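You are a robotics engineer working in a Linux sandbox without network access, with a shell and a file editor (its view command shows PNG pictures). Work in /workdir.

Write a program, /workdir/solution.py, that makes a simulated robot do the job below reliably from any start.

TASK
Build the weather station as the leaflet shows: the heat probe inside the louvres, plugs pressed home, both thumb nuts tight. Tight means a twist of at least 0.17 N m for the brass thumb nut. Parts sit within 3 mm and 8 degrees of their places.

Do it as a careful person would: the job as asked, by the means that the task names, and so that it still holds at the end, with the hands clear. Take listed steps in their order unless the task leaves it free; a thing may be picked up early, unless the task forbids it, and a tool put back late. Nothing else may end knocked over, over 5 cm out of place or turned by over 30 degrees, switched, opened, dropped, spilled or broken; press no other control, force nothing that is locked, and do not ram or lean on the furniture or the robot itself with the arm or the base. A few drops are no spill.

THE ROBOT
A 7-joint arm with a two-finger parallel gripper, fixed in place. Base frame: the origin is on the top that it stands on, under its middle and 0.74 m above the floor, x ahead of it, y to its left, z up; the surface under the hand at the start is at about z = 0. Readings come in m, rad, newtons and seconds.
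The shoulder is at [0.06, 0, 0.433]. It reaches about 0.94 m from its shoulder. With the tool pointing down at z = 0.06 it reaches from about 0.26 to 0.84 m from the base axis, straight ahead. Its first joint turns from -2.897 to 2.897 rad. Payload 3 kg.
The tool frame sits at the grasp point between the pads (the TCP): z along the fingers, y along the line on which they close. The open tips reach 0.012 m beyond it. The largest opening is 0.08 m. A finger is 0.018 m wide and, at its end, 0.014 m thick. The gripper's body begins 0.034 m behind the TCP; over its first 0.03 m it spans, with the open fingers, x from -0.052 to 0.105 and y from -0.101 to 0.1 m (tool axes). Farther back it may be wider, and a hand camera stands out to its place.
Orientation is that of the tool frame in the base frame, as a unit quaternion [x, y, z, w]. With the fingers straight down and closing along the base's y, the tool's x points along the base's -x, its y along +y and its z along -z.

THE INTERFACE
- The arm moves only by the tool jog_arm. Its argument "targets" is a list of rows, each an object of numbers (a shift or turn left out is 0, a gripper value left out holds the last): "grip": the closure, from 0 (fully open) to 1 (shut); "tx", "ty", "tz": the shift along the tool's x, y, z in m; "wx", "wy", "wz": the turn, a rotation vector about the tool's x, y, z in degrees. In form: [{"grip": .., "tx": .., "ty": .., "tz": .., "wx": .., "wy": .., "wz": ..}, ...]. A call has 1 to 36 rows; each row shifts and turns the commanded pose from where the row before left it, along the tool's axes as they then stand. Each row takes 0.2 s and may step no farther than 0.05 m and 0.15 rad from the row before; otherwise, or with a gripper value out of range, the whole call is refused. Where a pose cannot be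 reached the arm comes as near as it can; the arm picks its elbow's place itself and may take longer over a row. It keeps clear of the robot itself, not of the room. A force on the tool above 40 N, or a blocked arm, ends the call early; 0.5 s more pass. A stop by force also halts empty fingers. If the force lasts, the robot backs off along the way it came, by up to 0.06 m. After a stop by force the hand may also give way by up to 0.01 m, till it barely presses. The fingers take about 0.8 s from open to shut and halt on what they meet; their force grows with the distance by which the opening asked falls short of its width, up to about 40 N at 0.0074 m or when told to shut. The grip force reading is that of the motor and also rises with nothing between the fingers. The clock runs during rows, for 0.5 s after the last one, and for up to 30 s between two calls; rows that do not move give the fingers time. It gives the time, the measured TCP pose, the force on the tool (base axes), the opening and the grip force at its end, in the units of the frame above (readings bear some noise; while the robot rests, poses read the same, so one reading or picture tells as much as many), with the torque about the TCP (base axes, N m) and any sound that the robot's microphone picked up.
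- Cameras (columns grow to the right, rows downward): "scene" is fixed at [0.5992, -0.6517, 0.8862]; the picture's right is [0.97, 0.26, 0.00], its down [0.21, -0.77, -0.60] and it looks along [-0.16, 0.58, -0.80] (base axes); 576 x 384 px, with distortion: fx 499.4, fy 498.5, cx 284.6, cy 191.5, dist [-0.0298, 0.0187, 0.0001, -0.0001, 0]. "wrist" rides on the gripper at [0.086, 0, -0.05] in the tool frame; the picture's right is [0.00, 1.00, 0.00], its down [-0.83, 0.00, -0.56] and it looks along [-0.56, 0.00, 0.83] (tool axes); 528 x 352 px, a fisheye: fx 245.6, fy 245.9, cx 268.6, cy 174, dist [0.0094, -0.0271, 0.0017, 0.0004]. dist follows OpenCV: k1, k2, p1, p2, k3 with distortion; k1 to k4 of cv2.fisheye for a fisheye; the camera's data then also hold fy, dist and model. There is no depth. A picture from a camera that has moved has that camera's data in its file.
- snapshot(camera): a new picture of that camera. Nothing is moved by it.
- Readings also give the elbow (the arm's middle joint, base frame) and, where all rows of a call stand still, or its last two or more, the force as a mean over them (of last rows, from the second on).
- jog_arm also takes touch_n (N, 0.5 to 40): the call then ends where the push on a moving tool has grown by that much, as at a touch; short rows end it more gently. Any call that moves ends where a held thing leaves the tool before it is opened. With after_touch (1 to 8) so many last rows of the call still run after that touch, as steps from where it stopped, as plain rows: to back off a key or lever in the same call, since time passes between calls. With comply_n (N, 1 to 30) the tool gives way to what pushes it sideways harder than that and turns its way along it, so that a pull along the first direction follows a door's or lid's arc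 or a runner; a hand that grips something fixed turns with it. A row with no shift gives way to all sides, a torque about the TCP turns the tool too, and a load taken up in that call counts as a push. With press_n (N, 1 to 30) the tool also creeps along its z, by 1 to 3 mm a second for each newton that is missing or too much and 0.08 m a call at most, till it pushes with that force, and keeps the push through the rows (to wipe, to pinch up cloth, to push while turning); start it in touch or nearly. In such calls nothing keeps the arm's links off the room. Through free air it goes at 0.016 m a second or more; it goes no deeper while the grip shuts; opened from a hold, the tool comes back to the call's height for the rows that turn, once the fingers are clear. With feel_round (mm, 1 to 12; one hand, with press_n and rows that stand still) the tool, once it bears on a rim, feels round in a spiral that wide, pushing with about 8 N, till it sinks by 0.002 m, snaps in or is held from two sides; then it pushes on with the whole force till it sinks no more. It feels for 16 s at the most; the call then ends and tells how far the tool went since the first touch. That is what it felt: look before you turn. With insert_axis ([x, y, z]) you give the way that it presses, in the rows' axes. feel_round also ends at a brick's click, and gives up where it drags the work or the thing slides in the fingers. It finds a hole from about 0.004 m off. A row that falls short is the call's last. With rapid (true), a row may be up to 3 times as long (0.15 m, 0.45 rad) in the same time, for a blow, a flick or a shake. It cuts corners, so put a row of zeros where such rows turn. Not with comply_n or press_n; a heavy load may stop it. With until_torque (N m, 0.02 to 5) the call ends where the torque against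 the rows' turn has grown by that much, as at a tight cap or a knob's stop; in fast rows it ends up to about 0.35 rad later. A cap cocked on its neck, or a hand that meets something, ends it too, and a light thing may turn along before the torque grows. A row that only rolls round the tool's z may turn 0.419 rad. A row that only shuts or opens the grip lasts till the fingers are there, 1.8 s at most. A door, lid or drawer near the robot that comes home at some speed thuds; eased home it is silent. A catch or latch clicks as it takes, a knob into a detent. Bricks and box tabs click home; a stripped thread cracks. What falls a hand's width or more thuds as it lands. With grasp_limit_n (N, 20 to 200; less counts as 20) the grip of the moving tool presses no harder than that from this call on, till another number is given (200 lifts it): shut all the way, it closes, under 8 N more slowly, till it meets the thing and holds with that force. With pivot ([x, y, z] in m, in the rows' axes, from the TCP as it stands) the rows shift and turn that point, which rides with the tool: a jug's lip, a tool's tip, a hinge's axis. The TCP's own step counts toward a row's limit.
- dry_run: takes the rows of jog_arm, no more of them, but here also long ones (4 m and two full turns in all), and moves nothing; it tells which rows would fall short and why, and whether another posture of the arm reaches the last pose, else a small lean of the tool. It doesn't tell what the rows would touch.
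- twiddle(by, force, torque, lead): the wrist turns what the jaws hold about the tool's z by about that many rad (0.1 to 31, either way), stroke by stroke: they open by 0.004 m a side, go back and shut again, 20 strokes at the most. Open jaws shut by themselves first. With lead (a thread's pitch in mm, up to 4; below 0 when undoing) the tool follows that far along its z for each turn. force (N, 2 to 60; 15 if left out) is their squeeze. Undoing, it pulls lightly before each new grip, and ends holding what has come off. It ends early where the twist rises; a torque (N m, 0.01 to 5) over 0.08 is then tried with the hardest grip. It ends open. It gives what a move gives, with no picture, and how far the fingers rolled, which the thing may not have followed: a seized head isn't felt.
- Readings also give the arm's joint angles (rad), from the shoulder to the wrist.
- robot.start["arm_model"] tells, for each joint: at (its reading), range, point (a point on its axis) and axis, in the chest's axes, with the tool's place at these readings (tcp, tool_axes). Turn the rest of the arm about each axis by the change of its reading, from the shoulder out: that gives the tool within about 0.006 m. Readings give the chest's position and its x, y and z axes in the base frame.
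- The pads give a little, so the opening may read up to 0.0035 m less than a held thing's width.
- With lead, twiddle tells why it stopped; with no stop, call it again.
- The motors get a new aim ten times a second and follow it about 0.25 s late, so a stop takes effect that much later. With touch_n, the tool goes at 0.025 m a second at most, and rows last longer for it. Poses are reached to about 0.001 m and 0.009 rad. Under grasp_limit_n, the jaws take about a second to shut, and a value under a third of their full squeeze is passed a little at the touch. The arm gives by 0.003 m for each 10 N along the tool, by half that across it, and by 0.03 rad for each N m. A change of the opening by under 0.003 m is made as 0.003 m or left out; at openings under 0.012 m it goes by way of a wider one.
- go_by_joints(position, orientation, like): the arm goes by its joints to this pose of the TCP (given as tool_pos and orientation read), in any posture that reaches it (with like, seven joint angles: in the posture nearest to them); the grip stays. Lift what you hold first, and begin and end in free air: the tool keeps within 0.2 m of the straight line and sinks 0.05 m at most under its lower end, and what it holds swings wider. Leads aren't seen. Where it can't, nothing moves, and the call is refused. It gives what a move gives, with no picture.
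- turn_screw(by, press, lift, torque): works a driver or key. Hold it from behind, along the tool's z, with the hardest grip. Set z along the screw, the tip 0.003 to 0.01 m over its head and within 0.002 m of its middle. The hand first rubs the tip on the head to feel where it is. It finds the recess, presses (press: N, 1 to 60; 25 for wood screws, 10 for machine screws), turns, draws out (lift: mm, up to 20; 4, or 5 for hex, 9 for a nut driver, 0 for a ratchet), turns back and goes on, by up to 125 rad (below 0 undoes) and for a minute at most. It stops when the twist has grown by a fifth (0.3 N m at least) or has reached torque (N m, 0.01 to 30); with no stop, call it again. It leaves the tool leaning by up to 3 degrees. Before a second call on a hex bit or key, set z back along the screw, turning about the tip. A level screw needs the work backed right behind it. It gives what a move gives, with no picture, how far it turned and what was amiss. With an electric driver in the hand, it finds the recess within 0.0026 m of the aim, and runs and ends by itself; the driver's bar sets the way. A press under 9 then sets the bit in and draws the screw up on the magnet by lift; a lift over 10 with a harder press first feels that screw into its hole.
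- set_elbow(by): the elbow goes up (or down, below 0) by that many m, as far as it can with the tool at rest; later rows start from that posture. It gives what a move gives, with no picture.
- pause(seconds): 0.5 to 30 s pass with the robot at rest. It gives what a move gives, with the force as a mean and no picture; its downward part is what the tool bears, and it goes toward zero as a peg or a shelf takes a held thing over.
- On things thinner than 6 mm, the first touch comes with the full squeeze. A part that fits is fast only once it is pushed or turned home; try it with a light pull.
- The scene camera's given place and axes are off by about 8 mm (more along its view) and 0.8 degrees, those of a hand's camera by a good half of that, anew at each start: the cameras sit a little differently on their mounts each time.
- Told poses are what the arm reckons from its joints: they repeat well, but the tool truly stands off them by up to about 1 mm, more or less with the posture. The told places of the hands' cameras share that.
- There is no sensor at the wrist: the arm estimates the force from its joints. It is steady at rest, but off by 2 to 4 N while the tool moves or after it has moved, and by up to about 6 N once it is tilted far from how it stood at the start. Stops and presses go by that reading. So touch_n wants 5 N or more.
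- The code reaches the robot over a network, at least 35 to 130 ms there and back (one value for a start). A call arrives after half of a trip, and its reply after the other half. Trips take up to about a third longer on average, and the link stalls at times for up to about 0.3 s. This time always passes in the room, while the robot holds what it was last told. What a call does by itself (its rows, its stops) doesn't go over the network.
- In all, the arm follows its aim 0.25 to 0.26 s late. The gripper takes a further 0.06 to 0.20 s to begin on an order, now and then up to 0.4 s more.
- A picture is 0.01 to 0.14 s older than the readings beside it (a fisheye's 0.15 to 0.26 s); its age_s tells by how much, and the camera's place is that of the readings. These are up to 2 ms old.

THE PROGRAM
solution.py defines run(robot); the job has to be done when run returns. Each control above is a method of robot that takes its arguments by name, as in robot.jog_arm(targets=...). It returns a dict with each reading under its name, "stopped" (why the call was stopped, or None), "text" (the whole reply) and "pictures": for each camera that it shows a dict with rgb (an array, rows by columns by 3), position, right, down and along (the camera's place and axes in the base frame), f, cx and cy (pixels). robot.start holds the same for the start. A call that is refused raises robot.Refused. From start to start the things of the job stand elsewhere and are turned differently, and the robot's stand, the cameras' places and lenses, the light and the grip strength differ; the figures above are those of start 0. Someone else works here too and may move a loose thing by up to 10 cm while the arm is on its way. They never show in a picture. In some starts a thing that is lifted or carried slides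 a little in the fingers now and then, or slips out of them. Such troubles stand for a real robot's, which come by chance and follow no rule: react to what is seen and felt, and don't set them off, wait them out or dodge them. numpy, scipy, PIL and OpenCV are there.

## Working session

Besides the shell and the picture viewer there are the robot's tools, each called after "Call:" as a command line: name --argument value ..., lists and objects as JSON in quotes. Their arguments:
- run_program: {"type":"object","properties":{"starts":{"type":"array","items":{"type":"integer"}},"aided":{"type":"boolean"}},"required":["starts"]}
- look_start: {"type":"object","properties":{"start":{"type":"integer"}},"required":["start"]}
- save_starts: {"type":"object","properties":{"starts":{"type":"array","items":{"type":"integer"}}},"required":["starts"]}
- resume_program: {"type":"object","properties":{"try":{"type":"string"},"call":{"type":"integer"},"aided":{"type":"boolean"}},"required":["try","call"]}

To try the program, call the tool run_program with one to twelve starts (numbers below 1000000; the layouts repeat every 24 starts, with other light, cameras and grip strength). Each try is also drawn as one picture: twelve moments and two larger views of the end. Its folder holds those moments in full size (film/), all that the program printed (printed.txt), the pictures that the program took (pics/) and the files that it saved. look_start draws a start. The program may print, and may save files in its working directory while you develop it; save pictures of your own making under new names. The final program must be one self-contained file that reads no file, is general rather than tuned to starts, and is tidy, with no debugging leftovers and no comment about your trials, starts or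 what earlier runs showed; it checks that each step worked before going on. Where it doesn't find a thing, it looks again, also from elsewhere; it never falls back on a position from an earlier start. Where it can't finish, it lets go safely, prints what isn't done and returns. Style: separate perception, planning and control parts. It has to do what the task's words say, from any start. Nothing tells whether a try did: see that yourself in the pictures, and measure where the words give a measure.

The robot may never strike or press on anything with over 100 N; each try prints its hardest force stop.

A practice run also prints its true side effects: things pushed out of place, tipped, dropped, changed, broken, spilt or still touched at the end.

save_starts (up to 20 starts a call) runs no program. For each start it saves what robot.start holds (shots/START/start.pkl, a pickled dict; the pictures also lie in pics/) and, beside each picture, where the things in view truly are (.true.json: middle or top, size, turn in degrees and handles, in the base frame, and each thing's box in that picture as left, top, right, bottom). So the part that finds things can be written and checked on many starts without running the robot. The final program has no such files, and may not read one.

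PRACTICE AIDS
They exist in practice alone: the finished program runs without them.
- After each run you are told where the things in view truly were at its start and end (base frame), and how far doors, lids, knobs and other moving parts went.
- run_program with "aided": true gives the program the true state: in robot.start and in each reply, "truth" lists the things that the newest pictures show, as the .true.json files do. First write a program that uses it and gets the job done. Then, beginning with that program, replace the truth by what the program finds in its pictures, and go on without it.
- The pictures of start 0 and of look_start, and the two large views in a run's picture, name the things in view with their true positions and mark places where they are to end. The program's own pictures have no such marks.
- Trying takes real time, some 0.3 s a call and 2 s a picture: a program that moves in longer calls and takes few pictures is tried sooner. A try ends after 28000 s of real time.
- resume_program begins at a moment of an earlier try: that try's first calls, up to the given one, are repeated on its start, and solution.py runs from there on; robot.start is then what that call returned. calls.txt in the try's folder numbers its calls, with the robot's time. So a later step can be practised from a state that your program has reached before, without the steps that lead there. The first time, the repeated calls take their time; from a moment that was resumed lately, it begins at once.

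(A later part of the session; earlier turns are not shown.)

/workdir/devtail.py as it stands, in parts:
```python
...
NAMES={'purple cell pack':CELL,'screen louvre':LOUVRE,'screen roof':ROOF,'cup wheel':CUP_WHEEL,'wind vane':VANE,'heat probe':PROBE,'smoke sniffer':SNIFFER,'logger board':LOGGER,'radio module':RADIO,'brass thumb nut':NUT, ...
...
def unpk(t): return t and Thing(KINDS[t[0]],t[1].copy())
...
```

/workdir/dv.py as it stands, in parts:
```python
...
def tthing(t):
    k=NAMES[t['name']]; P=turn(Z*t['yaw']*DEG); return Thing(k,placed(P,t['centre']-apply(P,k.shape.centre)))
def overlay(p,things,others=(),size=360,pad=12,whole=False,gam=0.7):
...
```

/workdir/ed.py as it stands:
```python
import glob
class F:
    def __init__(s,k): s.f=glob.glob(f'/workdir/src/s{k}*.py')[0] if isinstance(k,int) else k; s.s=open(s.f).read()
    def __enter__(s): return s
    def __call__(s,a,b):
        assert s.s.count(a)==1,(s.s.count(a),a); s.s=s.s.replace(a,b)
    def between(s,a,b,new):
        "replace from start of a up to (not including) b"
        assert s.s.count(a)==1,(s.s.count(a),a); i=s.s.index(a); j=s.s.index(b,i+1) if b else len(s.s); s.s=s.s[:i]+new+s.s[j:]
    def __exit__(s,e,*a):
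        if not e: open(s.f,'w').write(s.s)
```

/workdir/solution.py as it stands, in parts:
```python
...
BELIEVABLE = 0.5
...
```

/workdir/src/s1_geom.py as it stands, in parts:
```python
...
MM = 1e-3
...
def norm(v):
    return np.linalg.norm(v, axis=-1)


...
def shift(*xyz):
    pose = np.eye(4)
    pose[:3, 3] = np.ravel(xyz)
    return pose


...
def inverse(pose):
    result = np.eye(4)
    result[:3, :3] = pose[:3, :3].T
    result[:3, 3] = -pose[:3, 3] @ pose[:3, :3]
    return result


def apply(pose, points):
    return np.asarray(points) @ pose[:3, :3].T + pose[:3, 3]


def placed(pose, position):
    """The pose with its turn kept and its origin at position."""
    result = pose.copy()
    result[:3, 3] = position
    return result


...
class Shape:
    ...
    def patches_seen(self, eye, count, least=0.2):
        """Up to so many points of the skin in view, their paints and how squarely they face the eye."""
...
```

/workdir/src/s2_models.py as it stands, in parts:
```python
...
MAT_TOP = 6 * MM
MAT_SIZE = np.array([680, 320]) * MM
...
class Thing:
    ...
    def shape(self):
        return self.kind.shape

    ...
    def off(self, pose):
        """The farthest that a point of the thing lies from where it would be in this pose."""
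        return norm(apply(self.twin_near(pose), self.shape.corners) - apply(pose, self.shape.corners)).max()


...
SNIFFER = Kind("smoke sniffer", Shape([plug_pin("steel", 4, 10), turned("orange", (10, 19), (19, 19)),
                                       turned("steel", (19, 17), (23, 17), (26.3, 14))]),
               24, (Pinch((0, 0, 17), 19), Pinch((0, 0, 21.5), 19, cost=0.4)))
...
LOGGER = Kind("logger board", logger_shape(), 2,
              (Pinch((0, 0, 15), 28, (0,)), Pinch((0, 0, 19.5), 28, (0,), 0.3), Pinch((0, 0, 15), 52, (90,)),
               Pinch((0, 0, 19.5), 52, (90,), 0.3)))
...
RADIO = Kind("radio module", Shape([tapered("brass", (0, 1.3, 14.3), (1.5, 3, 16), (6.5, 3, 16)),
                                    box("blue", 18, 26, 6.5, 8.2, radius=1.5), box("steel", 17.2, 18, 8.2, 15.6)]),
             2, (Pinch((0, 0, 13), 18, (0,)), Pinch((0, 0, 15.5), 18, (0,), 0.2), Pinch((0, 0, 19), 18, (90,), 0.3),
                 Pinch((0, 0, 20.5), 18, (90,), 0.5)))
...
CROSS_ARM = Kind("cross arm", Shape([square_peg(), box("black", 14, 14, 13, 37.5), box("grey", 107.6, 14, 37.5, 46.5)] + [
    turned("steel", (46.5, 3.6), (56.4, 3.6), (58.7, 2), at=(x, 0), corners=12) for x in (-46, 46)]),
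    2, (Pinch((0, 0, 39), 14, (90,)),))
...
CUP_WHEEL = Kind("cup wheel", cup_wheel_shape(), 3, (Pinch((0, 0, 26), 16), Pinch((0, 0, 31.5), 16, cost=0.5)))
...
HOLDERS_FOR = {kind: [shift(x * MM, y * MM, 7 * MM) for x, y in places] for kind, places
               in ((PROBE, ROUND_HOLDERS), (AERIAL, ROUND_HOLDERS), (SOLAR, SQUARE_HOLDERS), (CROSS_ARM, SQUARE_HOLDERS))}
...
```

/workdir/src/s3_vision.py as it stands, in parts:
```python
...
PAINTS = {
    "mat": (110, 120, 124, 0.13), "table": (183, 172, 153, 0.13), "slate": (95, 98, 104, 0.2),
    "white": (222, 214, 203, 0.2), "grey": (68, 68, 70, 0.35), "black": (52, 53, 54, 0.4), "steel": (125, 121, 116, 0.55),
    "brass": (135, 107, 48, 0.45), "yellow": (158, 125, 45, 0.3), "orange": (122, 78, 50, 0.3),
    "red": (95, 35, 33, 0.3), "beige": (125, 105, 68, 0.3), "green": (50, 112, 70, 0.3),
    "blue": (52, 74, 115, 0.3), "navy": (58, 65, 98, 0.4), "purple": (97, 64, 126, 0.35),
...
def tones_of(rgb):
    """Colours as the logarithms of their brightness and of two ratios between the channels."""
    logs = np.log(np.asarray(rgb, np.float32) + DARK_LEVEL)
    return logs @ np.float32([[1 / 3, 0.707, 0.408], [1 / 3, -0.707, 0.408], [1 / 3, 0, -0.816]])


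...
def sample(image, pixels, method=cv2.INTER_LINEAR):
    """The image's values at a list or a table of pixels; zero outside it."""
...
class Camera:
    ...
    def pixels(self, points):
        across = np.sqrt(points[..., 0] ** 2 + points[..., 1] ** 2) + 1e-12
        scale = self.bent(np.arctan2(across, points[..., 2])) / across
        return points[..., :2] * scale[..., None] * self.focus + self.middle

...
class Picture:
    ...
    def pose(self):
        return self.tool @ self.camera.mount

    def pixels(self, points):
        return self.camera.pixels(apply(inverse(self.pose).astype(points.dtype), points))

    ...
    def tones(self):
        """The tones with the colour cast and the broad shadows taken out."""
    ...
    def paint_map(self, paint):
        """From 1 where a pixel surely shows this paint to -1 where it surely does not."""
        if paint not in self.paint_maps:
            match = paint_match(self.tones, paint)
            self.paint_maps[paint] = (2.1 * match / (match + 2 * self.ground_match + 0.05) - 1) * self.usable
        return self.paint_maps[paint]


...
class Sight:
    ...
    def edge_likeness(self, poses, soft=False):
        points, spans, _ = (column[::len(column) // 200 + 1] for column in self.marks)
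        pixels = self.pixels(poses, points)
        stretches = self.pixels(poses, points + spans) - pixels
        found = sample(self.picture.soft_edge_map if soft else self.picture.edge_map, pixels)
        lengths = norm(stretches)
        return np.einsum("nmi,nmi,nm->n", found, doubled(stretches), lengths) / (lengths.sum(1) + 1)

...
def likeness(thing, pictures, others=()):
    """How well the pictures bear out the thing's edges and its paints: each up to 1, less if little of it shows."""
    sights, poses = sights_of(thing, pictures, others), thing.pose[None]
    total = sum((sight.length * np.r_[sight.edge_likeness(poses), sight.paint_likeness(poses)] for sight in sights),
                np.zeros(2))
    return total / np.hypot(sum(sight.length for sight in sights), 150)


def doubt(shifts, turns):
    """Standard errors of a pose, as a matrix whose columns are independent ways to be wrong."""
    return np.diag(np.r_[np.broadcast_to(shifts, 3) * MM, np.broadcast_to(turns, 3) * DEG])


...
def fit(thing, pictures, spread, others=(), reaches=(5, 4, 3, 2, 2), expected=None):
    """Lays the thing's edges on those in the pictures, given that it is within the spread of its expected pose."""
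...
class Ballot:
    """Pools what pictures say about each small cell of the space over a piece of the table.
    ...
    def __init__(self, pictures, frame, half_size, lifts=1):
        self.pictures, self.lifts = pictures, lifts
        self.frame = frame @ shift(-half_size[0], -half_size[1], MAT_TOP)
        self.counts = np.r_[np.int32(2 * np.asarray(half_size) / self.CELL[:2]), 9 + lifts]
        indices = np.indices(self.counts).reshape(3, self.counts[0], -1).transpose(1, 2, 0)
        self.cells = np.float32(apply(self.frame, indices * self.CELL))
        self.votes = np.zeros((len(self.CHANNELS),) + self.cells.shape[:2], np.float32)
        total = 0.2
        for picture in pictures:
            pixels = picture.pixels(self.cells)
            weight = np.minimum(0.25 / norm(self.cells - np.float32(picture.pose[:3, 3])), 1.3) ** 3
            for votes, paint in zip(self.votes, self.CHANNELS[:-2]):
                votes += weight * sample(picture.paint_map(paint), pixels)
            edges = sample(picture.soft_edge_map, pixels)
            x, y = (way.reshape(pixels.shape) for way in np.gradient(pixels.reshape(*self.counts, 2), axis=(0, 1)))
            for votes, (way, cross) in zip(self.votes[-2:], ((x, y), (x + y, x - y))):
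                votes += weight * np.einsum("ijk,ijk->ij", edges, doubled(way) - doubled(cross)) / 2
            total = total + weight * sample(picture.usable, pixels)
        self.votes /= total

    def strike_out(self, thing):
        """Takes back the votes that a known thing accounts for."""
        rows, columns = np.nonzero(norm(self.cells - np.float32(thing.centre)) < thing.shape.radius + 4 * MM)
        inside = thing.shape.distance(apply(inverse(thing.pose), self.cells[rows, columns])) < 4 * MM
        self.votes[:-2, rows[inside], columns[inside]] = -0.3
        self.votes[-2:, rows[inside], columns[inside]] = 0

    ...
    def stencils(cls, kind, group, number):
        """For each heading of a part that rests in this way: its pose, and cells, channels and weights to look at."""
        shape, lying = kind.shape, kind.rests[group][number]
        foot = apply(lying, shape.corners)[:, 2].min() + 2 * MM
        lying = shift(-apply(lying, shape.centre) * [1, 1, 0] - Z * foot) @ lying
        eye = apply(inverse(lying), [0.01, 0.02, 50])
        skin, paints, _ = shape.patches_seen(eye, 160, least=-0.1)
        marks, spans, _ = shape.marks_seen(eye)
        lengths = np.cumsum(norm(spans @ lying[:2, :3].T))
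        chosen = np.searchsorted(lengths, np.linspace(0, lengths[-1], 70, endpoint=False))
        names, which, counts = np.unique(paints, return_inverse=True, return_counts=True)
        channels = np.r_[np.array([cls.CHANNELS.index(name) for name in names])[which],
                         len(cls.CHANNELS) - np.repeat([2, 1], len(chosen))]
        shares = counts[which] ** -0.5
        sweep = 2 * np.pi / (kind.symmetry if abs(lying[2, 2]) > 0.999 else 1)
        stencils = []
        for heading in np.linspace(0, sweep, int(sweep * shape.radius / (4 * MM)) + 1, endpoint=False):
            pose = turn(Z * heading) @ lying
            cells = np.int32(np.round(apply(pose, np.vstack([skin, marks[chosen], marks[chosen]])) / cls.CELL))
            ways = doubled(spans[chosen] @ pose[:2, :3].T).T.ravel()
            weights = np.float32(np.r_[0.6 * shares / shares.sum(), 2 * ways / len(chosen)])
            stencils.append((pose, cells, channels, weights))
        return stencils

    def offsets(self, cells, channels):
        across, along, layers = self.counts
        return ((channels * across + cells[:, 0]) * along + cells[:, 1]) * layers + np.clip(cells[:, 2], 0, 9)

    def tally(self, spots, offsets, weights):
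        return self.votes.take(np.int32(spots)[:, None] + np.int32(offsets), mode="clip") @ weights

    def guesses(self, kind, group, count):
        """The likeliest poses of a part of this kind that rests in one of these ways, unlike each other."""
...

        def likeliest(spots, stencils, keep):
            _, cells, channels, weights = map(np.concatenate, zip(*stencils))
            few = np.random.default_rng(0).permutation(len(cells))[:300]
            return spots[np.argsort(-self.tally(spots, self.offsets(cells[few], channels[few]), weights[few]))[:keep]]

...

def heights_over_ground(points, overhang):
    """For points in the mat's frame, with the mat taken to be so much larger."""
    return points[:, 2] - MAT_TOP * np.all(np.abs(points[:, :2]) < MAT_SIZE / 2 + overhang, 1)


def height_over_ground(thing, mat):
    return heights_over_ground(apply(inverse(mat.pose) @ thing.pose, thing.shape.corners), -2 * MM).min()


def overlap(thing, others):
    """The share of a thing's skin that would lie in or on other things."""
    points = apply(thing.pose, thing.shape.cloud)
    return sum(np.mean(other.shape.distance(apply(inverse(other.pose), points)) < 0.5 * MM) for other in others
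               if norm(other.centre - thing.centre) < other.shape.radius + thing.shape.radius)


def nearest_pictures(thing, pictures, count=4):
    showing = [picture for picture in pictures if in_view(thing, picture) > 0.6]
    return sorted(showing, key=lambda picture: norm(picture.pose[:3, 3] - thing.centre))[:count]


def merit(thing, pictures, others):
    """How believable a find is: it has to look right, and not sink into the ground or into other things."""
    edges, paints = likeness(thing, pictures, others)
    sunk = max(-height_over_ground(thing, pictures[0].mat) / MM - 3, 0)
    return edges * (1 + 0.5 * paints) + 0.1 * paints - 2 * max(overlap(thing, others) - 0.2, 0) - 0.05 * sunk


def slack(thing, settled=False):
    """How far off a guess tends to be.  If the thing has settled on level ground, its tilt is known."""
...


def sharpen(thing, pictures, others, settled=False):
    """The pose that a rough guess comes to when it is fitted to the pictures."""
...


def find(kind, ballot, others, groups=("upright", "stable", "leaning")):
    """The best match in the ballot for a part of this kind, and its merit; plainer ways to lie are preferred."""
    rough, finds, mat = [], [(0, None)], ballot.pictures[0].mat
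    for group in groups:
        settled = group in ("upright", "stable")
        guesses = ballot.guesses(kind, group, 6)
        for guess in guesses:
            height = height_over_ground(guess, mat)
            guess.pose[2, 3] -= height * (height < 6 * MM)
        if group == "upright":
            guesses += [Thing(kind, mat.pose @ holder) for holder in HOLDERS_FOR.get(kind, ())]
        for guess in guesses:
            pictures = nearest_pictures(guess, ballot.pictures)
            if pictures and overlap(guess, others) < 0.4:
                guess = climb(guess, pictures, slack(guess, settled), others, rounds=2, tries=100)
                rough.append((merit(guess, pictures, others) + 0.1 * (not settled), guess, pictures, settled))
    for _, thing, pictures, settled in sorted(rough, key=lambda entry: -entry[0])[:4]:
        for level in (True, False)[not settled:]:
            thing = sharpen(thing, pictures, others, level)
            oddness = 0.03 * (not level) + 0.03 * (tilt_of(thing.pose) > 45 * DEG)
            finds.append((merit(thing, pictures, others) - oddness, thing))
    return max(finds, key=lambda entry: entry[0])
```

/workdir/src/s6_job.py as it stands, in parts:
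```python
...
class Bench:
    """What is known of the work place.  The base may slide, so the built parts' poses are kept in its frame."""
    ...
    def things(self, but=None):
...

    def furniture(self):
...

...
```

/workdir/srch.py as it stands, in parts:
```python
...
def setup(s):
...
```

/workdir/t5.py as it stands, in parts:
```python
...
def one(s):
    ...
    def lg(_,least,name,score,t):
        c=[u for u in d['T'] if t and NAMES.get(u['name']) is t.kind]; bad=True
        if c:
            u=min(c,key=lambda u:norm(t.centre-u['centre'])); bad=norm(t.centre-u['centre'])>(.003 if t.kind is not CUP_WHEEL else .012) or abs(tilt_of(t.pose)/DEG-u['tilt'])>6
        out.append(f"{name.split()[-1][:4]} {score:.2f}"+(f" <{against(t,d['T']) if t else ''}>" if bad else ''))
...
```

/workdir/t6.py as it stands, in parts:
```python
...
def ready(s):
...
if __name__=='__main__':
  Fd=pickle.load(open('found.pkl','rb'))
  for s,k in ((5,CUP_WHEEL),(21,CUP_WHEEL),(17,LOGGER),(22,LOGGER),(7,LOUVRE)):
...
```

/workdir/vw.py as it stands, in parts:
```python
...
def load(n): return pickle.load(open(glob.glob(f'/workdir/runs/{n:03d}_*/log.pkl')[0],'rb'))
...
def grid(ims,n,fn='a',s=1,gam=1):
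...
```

View /workdir/v/a.png

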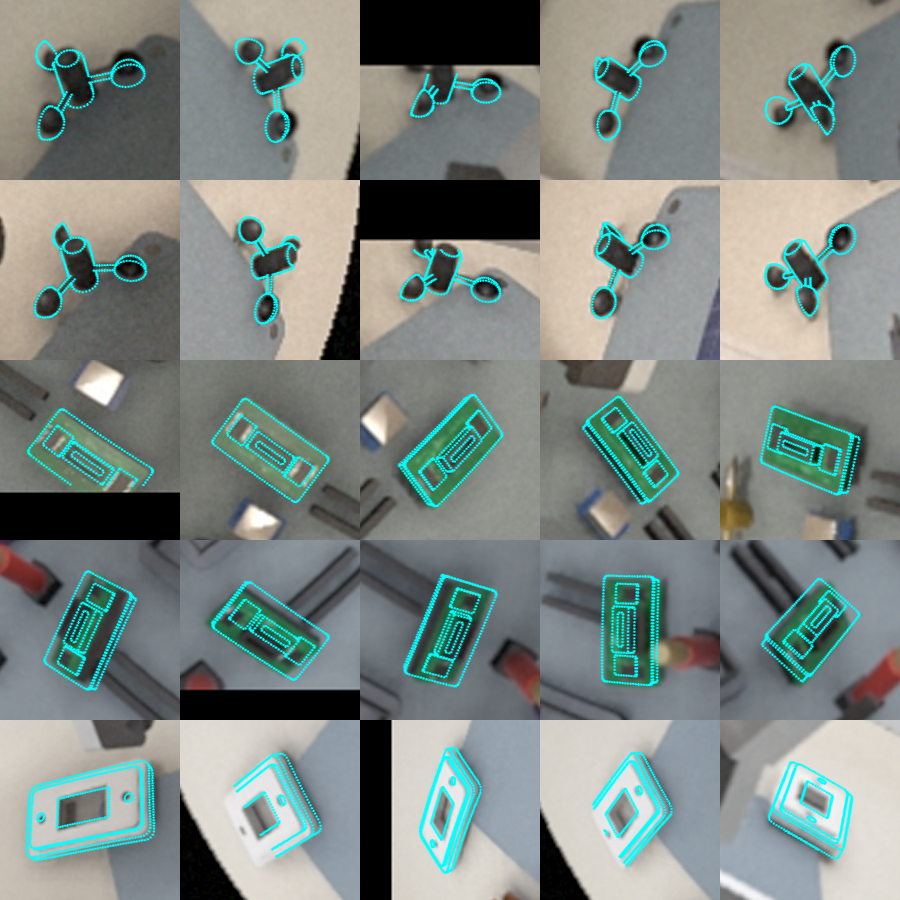

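```bash
cd /workdir && cat > t7.py <<'E'
from t6 import *
Fd=pickle.load(open('found.pkl','rb')); ims=[]
for s,k,ch in ((21,CUP_WHEEL,'black'),(17,LOGGER,'green'),(22,LOGGER,'green')):
    d,mat,P=ready(s); b=Bench(mat); b.loose=[unpk(f) for f in Fd[s]]; B=Ballot(P,mat.pose@shift(0,-0.07,0),(0.48,0.37))
    for t in b.things()+b.furniture(): B.strike_out(t)
    for g in ('upright','leaning'): print(s,g,[tuple(np.int32(apply(inverse(mat.pose),t.centre)[:2]*1000).tolist()) for t in B.guesses(k,g,6)])
    V=lambda c:B.votes[B.CHANNELS.index(c)].reshape(B.counts)[:,:,2].T[::-1]
    ims.append(np.uint8(np.clip(np.dstack([V('black'),V('green'),V('steel')])*127+127,0,255)).copy())
grid(ims,3)
E
python t7.py
```

```text
21 upright [(116, 108), (96, 118), (-287, -104), (110, 118), (66, 112), (-275, -122)]
21 leaning [(240, -2), (245, -4), (251, -8), (-291, -109), (99, 100), (240, 0)]
17 upright [(-455, -227), (-456, -245), (-455, -260), (-455, -215), (-456, -236), (-459, -317)]
17 leaning [(75, -50), (-459, -215), (-459, -227), (-458, -260), (-458, -254), (-458, -269)]
22 upright [(-255, -112), (-252, -118), (-252, -127), (-255, -130), (-243, -128), (-243, -124)]
22 leaning [(-243, -115), (-240, -124), (-249, -115), (-243, -121), (-234, -124), (-246, -124)]
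```

View /workdir/v/a.png

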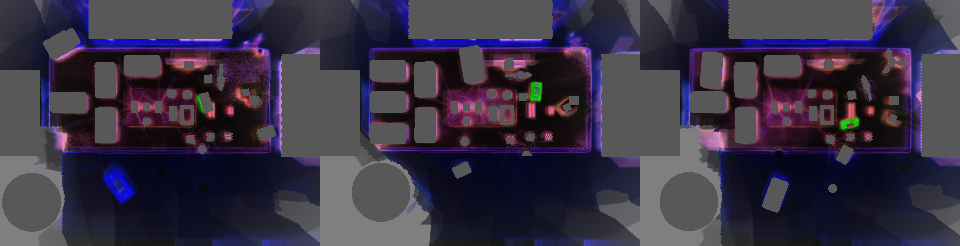

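```bash
cd /workdir && python - <<'E'
from ed import F
with F(3) as r:
    r('''        points, spans, _ = (column[::len(column) // 200 + 1] for column in self.marks)''','''        points, spans, outward = (column[::len(column) // 200 + 1] for column in self.marks)''')
    r('''        lengths = norm(stretches)
''','''        lengths = norm(stretches) * np.maximum(norm(outward), 0.4)
''')
    r('''        self.cells = np.float32(apply(self.frame, indices * self.CELL))
        self.votes = np.zeros((len(self.CHANNELS),) + self.cells.shape[:2], np.float32)
        total = 0.2
''','''        self.cells = np.float32(apply(self.frame, indices * self.CELL))
        on_mat = apply(np.float32(inverse(pictures[0].mat.pose)), self.cells)
        self.cells[..., 2] += on_mat[..., 2] - heights_over_ground(on_mat, 0) - MAT_TOP
        self.votes = np.zeros((len(self.CHANNELS),) + self.cells.shape[:2], np.float32)
        self.votes[:-2], total = -0.1, 0.1
''')
    r('''    return points[:, 2] - MAT_TOP * np.all(np.abs(points[:, :2]) < MAT_SIZE / 2 + overhang, 1)''','''    x, y = np.abs(points[..., 0]), np.abs(points[..., 1])
    return points[..., 2] - MAT_TOP * (np.maximum(x - MAT_SIZE[0] / 2, y - MAT_SIZE[1] / 2) < overhang)''')
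    r('''        skin, paints, _ = shape.patches_seen(eye, 160, least=-0.1)''','''        skin, paints, facing = shape.patches_seen(eye, 160, least=-0.1)''')
    r('''        shares = counts[which] ** -0.5
''','''        colourful = norm(tones_of([PAINTS[name][:3] for name in names])[:, 1:]) > 0.2
        shares = ((1 + 2 * colourful) / np.sqrt(counts))[which] * (0.4 + facing)
''')
    r.between('        def likeliest(spots','def heights_over_ground','''        def best_of(spots, scores, quota):
            """The order of the scores, with no more than the quota from any one patch of the table."""
            row, column, _ = np.unravel_index(spots, self.counts)
            patches = row // 16 * 1000 + column // 16
            order = np.lexsort((-scores, patches))
            order = order[np.arange(len(order)) - np.searchsorted(patches[order], patches[order]) < quota]
            return order[np.argsort(-scores[order])]

        def likeliest(spots, stencils, keep):
            _, cells, channels, weights = map(np.concatenate, zip(*stencils))
            few = np.random.default_rng(0).permutation(len(cells))[:300]
            scores = self.tally(spots, self.offsets(cells[few], channels[few]), weights[few])
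            return spots[best_of(spots, scores, keep // 20)[:keep]]

        if not rests:
            return []
        spots, entries, guesses = likeliest(spots, sum(rests, []), 4000), [], []
        for stencils in rests:
            likely = likeliest(spots, stencils, 1200)
            for pose, cells, channels, weights in stencils:
                scores = self.tally(likely, self.offsets(cells, channels), weights)
                entries += [(scores[k], likely[k], pose) for k in best_of(likely, scores, 2)[:8]]
        scores, spots, poses = map(np.array, zip(*entries))
        for k in best_of(spots, scores, 12)[:150]:
            pose = placed(self.frame, self.cells.reshape(-1, 3)[spots[k]]) @ poses[k]
            rivals = [guess for guess in guesses if norm(guess.centre - apply(pose, kind.shape.centre)) < 50 * MM]
            if len(rivals) < 3 and all(rival.off(pose) > 9 * MM + 0.1 * kind.shape.radius for rival in rivals):
                guesses.append(Thing(kind, pose))
                if len(guesses) == count:
                    break
        return guesses


''')
    r('''        for level in (True, False)[not settled:]:
            thing = sharpen(thing, pictures, others, level)
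            oddness = 0.03 * (not level)''','''        for level in (True, False)[not settled:]:
            thing = sharpen(thing, pictures, others, level)
            oddness = 0.07 * (not level)''')
E
sed -i 's/bad=True$/bad=not t or t.kind not in (SOLAR,AERIAL)/; s/else .012/else .018/' t5.py
time timeout 570 python t5.py 0 3 5 7 17 21 22 23 1 2
```

```text
0 78 MISSING [] boar 0.69, snif 0.73, modu 0.62, modu 0.62
3 79 MISSING ['cup wheel'] pane 0.69, boar 0.71, whee 0.17 <d=[ 58. -189.5 21.5] yaw -44.6 tilt 40.9/31 foot 28.4>, modu 0.67, whee 0.17 <d=[ 58. -189.5 21.5] yaw -44.6 tilt 40.9/31 foot 28.4>
5 84 MISSING [] whee 0.59, snif 0.61, modu 0.53, whee 0.59, snif 0.61, modu 0.53
7 83 MISSING [] louv 0.58, arm 0.86 <d=[ 2.6 4.9 -2.2] yaw 2.3 tilt 19.5/0 foot -1.1>, boar 0.81 <d=[ 0.6 -0.5 -3.2] yaw 0.4 tilt 0.2/0 foot -2.9>, snif 0.59, modu 0.63, louv 0.58, snif 0.59, modu 0.63
21 71 MISSING ['cup wheel'] louv 0.68, whee 0.14 <d=[-195.1 -70.7 16.3] yaw -24.5 tilt 63.6/4 foot 5.9>, snif 0.74, modu 0.61, whee 0.14 <d=[-195.1 -70.7 16.3] yaw -24.5 tilt 63.6/4 foot 5.9>, modu 0.61
17 74 MISSING ['cup wheel'] arm 0.85 <d=[ 2. 5.9 -5.5] yaw 3.3 tilt 21.4/0 foot -4.3>, boar 0.73, whee 0.18 <d=[-197.9 77.3 9. ] yaw 41.4 tilt 134.5/7 foot 7.4>, aeri 0.63, modu 0.66 <d=[66.3 81.2 -2.6] yaw -89.1 tilt 37.9/0 foot -1.2>, whee 0.10 <d=[-224.7 -48.2 1.5] yaw 43.3 tilt 0.2/7 foot 5.4>, aeri 0.63
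22 68 MISSING [] louv 1.05 <d=[-0. -1.1 3. ] yaw 0.0 tilt 0.9/0 foot 2.8>, arm 0.90 <d=[-1.7 4.3 -3.8] yaw 1.1 tilt 18.2/0 foot -2.7>, boar 0.70, nut 1.11 <d=[-0.9 -1.6 0.8] yaw 7.5 tilt 0.5/8 foot 2.9>, snif 0.71, modu 0.63, modu 0.63
23 75 MISSING [] arm 0.83 <d=[-0.2 5.7 -1.5] yaw 1.0 tilt 21.6/0 foot 0.0>, pane 0.59, boar 0.72, nut 1.09 <d=[ 0.6 -0.8 -1.5] yaw -0.5 tilt 0.3/7 foot 0.7>, aeri 0.68, snif 0.64, modu 0.59 <d=[ 1.3 -0.3 -0.9] yaw -1.6 tilt 0.6/8 foot 1.3>, pane 0.59, snif 0.64, modu 0.59 <d=[ 1.3 -0.3 -0.9] yaw -1.6 tilt 0.6/8 foot 1.3>
1 67 MISSING [] louv 0.64, arm 0.83 <d=[-1.2 3.9 -1.2] yaw 1.0 tilt 18.4/0 foot -0.1>, boar 0.76 <d=[-0.3 -1.5 -4. ] yaw 0.2 tilt 0.4/0 foot -3.7>, nut 1.11 <d=[-1. -1.5 -0.5] yaw 4.8 tilt 0.7/8 foot 1.6>, aeri 0.70, snif 0.73, modu 0.57 <d=[-0.5 0.3 -1.5] yaw 0.9 tilt 6.4/0 foot -1.4>, louv 0.64, modu 0.57 <d=[-0.5 0.3 -1.5] yaw 0.9 tilt 6.4/0 foot -1.4>
2 66 MISSING [] arm 0.88 <d=[-1. 4.4 -2.2] yaw 1.2 tilt 17.5/0 foot -1.3>, boar 0.78 <d=[-0.3 -0.5 -3.2] yaw 0.3 tilt 0.1/0 foot -2.8>, aeri 0.74, snif 0.68, modu 0.64, modu 0.64
real	6m20.097s
user	10m45.783s
sys	1m7.544s
```

```bash
cd /workdir && cat > t8.py <<'E'
from t6 import *
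Fd=pickle.load(open('found.pkl','rb')); ims=[]
for s,k in ((17,RADIO),(2,CROSS_ARM),(2,LOGGER)):
    d,mat,P=ready(s); t=[unpk(f) for f in Fd[s] if f[0]==k.name][0]; pp=nearest_pictures(t,P,4); print(s,k.name,likeness(t,pp)); ims+=[overlay(p,[t],size=240,pad=6) for p in pp]
d,mat,P=ready(21); t=tthing([u for u in d['T'] if u['name']=='cup wheel'][0])
for p in nearest_pictures(t,P,4):
    print(np.exp(sample(p.tones,p.pixels(apply(t.pose,[[0,0,.02]])))[0,0])-12,sample(p.tones,p.pixels(apply(t.pose,[[0,0,.02]]))),sample(p.rgb,p.pixels(apply(t.pose,[[0,0,.02]]))))
    p.rgb=np.uint8(np.clip(np.dstack([p.paint_map('black'),p.paint_map('white'),p.paint_map('steel')])*127+127,0,255)); ims.append(overlay(p,[t],size=240,pad=30))
grid(ims,4)
for s in D:
    d,mat,P=ready(s); o=[]
    for u in d['T']:
        if NAMES[u['name']] in (RADIO,SNIFFER,LOGGER) and u['tilt']<2:
            t=tthing(u); pp=nearest_pictures(t,P,4); t=fit(t,pp,doubt(1,1)); o.append((t.kind.name[:5],likeness(t,pp).round(2).tolist()))
    print(s,sorted(o))
E
python t8.py
```

```text
17 radio module [0.25 0.54]
2 cross arm [0.61 0.82]
2 logger board [0.6  0.46]
25.747429 [[3.63 0.02 0.08]] [[17 15 11]]
27.522018 [[ 3.68 -0.    0.01]] [[28 27 26]]
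27.869686 [[3.69 0.03 0.01]] [[30 26 27]]
28.04694 [[3.69 0.01 0.  ]] [[34 31 30]]
0 [('radio', [0.45, 0.42]), ('smoke', [0.51, 0.6])]
1 [('logge', [0.55, 0.48]), ('radio', [0.48, 0.45]), ('smoke', [0.58, 0.4])]
2 [('logge', [0.61, 0.46]), ('radio', [0.48, 0.52]), ('smoke', [0.55, 0.34])]
4 [('logge', [0.59, 0.51]), ('smoke', [0.48, 0.68])]
5 [('logge', [0.65, 0.52]), ('radio', [0.43, 0.31]), ('smoke', [0.43, 0.57])]
7 [('logge', [0.6, 0.54]), ('radio', [0.48, 0.44]), ('smoke', [0.42, 0.56])]
3 [('radio', [0.48, 0.55]), ('smoke', [0.59, 0.39])]
6 [('radio', [0.48, 0.32]), ('smoke', [0.6, 0.3])]
9 [('logge', [0.59, 0.24]), ('smoke', [0.52, 0.62])]
10 [('logge', [0.62, 0.51]), ('radio', [0.5, 0.47]), ('smoke', [0.6, 0.47])]
17 [('logge', [0.66, 0.17]), ('radio', [0.47, 0.28]), ('smoke', [0.52, 0.67])]
19 [('logge', [0.58, 0.43]), ('smoke', [0.46, 0.42])]
21 [('radio', [0.48, 0.4]), ('smoke', [0.51, 0.62])]
22 [('radio', [0.46, 0.44]), ('smoke', [0.58, 0.33])]
23 [('logge', [0.59, 0.31]), ('smoke', [0.43, 0.65])]
```

View /workdir/v/a.png

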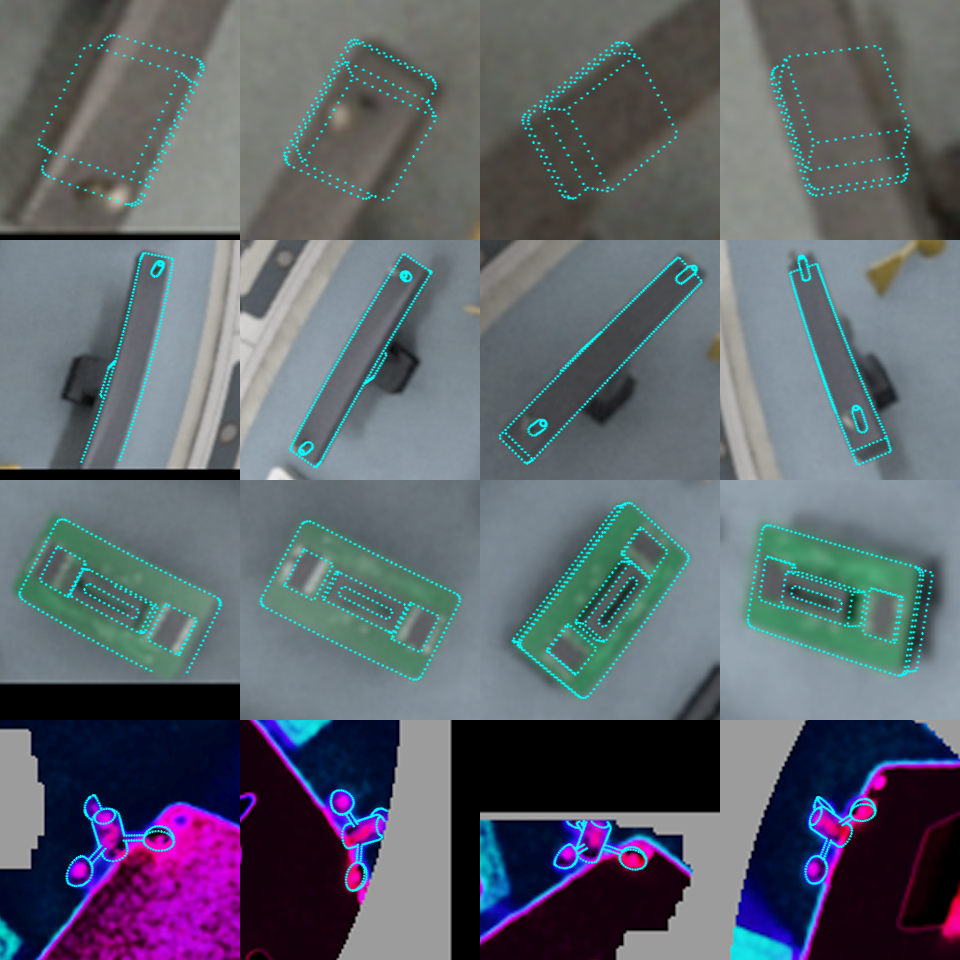

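```bash
cd /workdir && python - <<'E'
from ed import F
with F(3) as r:
    r('''        tones[..., 0] -= cv2.resize(np.float32(light), tuple(self.camera.size))
''','''        darkest, brightest = tones_of([PAINTS["black"][:3], PAINTS["white"][:3]])[:, 0] + [-0.2, 0.1]
        tones[..., 0] = np.clip(tones[..., 0] - cv2.resize(np.float32(light), tuple(self.camera.size)), darkest, brightest)
''')
    r.between('def merit(','def slack(','''def merit(thing, pictures, others):
    """How believable a find is: it has to show, look right, and not sink into the ground or into other things."""
    edges, paints = likeness(thing, pictures, others)
    edges = min(edges, likeness(thing, pictures)[0] + 0.06)
    sunk = max(-height_over_ground(thing, pictures[0].mat) / MM - 3, 0)
    return edges * (1 + 0.5 * paints) + 0.1 * paints - 2 * max(overlap(thing, others) - 0.2, 0) - 0.05 * sunk


''')
    r('''        guesses = ballot.guesses(kind, group, 6)
        for guess in guesses:
            height = height_over_ground(guess, mat)
            guess.pose[2, 3] -= height * (height < 6 * MM)
        if group == "upright":
            guesses += [Thing(kind, mat.pose @ holder) for holder in HOLDERS_FOR.get(kind, ())]
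        for guess in guesses:
''','''        for guess in ballot.guesses(kind, group, 6):
            height = height_over_ground(guess, mat)
            guess.pose[2, 3] -= height * (height < 6 * MM)
''')
    r('''    for group in groups:
        settled =''','''    for holder in HOLDERS_FOR.get(kind, ()):
        guess = Thing(kind, mat.pose @ holder)
        pictures = nearest_pictures(guess, ballot.pictures)
        if pictures:
            thing = fit(guess, pictures, doubt((1, 1, 0.3), (0.1, 0.1, 1)), others, (3, 2, 2))
            if merit(thing, pictures, others) > SURE:
                return merit(thing, pictures, others), thing
    for group in groups:
        settled =''')
    r('EDGE_BIAS = 0.25\n','EDGE_BIAS = 0.25\nSURE, BELIEVABLE = 0.66, 0.5\n')
with F(6) as r:
    r('SURE, BELIEVABLE = 0.66, 0.5\n','')
    r('((-0.22, 0.055), (0, 0.075), (0.23, 0.055),','((-0.24, 0.085), (0, 0.075), (0.25, 0.1),')
E
grep -h "AB \| C \|held\|=====" runs/012_start1/log.txt | cut -c1-150 | head -60
```

```text
25 39s ===== 0 smoke sniffer real 269 cpu 75
29 77s AB 0.59 [-0.2 -0.2 1.4 1.1 -0.3 -0.] T d=[0. -1.2 -0.4] yaw -3.6 tilt 1.5/0 foot -0.9/0
34 83s C 0.67 [0.1 -0.1 -0.4 -2.2 0.6 0.] T d=[0.1 -1.4 -0.8] yaw 1.8 tilt 0.8/0 foot -1.3/0
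40 89s held [0.47 0.32] [-0.6 -1.3 -0.3 0.1 -0.2 -0.]
44 95s held [0.59 0.33] [-0. -0.3 0.3 -0.1 -0. 0.]
46 98s held [0.61 0.45] [-0.4 0. 0.3 0.3 -0.4 -0.1]
53 109s  feel [1.88 0.89 -0.02] aimz -0.00 F [-0.2 -1.8 8.1] M [13. 13. 34.] gap 18.00 ['the tool went since the first touch: [0.0019, 0.001, -0.009]'
62 118s held [0.47 0.49] [-0.4 -0. -0. -0.4 1.6 0.1]
65 124s ===== 1 heat probe real 436 cpu 83
67 139s AB 0.82 [1.2 0.3 4.4 1.5 -1.7 0.] T d=[0.7 -0.9 2.5] yaw -7.0 tilt 2.4/0 foot 10.0/7
72 145s C 1.03 [-1. -0.5 -2.6 -1.6 1.8 -0.] T d=[-0.2 -1.5 -0.2] yaw 6.9 tilt 0.3/0 foot 7.3/7
78 151s held [0.53 0.52] [0. -1.2 0. 0.3 0. 0.2]
82 157s held [0.69 0.62] [0.1 0. -0.1 0.1 0.3 0.1]
84 161s held [0.75 0.7] [0.2 -0. -0.1 0. 0. 0.]
91 170s  feel [1.98 0.29 1.31] aimz 1.30 F [2.3 -0.2 7.8] M [29. 25. -29.] gap 13.40 ['the tool went since the first touch: [0.0014, -0.0006, -0.0086]
99 178s held [0.6 0.57] [0.6 -0.3 0.3 0. 1.5 0.]
102 183s ===== 2 logger board real 525 cpu 97
103 186s ===== 2 logger board real 534 cpu 99
108 193s AB 0.26 [8.5 0.6 0.5 -1.8 -2.8 -1.2] T d=[-8. -1. -0.6] yaw -0.9 tilt 2.9/88 foot 6.2/5
114 203s ===== 2 logger board real 563 cpu 106
114 203s ===== 3 cell pack real 564 cpu 107
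118 217s AB 1.04 [-2.3 -1.8 0.3 -2.7 1.8 3.2] T d=[-0.7 -1.4 -0.7] yaw 0.3 tilt 10.6/11 foot 0.0/0
123 223s C 1.03 [-0. 0.1 0.3 -0.1 0.2 0.3] T d=[-0.8 -1.5 -0.4] yaw 0.6 tilt 10.4/11 foot 0.4/0
129 229s held [0.63 0.46] [0.6 -1.4 0.5 -0. -0.8 -0.1]
136 239s held [0.6 0.48] [-0.2 -0.2 0.2 0.1 -0.4 0.2]
138 242s held [0.61 0.54] [-0.3 0. 0.2 -0.1 -0.3 0.]
156 278s held [0.29 0.39] [0.5 0.1 0.2 1.5 2.2 -1.2]
159 283s ===== 4 radio module real 766 cpu 110
159 283s ===== 4 radio module real 768 cpu 111
159 283s ===== 4 radio module real 769 cpu 112
159 283s ===== 5 screen louvre real 770 cpu 113
164 299s AB 0.99 [0.5 -0.4 -2.1 0.1 0.9 -0.1] T d=[0.1 -1.3 -1.3] yaw -0.1 tilt 0.3/0 foot 5.1/6
169 305s C 0.88 [0. -0.1 -0.1 -0.2 -0.2 0.] T d=[0.2 -1.3 -1.4] yaw -0.0 tilt 0.3/0 foot 4.9/6
175 312s held [0.83 -0.17] [-0.7 -1.4 0.4 0.2 0.5 -0.]
179 318s held [0.76 -0.45] [-0.3 -0. 0.3 0.1 -0. 0.1]
181 321s held [0.76 -0.38] [-0. -0. 0. -0. 0. 0.]
190 331s ===== 6 screen louvre real 842 cpu 120
194 340s AB 1.12 [0. -0.2 -3.1 -0.2 -0.1 0.] T d=[0.1 -1.3 -0.4] yaw -0.1 tilt 0.0/0 foot 5.1/6
199 345s C 0.96 [-0. -0. 0.1 0.1 0. 0.] T d=[0.1 -1.3 -0.3] yaw -0.0 tilt 0.1/0 foot 5.2/6
205 352s held [0.78 -0.56] [-0. -1.5 -0.2 0.5 -0. 0.]
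209 357s held [0.72 -0.49] [0. -0. -0. -0.1 -0. 0.]
211 360s held [0.72 -0.39] [-0. -0. 0. -0. 0. -0.]
220 370s ===== 7 screen louvre real 894 cpu 125
224 378s AB 0.63 [-0.6 -0.3 -0.7 -2.4 -0.2 1.9] T d=[-0.6 -1.2 0.2] yaw 0.4 tilt 3.9/4 foot -0.3/-1
229 384s C 0.57 [0.1 0.1 -0.4 0.3 -0. -0.] T d=[-0.5 -1. -0.1] yaw 0.4 tilt 3.7/4 foot -0.6/-1
235 391s held [0.77 -0.54] [-0.3 -1.5 0.4 -0. 0.1 0.]
239 397s held [0.17 -0.55] [-0.1 0.4 0.3 1. -0.8 -0.2]
241 400s held [0.19 -0.48] [-0.9 0.3 0.9 -1.2 -1.2 0.6]
250 413s ===== 8 screen louvre real 962 cpu 130
254 421s AB 0.80 [-0.3 -0.3 -0.5 -0.2 -1. -0.3] T d=[-0.3 -2.1 -0.6] yaw -0.2 tilt 4.6/5 foot -0.5/-1
259 427s C 0.62 [0. -0.1 -0.1 0.1 -0. 0.] T d=[-0.1 -2.1 -0.6] yaw -0.2 tilt 4.6/5 foot -0.6/-1
265 434s held [0.69 -0.76] [-1.3 -1.4 -0.1 0.3 0.3 0.1]
269 439s held [0.7 -0.49] [-0.1 0. 0.1 -0.3 -0.1 -0.1]
271 443s held [0.72 -0.45] [0. 0. 0. -0. 0. -0.]
280 454s ===== 9 screen louvre real 1010 cpu 134
282 466s AB 0.31 [-7.3 -5.9 -2.5 0.3 2.2 -1.] T d=[-65.8 -8.5 -0.9] yaw 1.9 tilt 1.8/0 foot 3.2/6
288 479s ===== 9 screen louvre real 1039 cpu 144
292 490s AB 1.08 [0.4 -0.2 -2. -0.4 -0.6 -0.] T d=[-0.6 -2.1 -0.9] yaw -0.2 tilt 0.3/0 foot 4.4/6
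297 496s C 0.93 [-0.1 0.1 0.4 0.4 -0.2 0.] T d=[-0.7 -2. -0.4] yaw -0.2 tilt 0.1/0 foot 5.0/6
303 503s held [0.83 -0.12] [0.5 -1.4 -0.2 0.2 -0.1 -0.]
```

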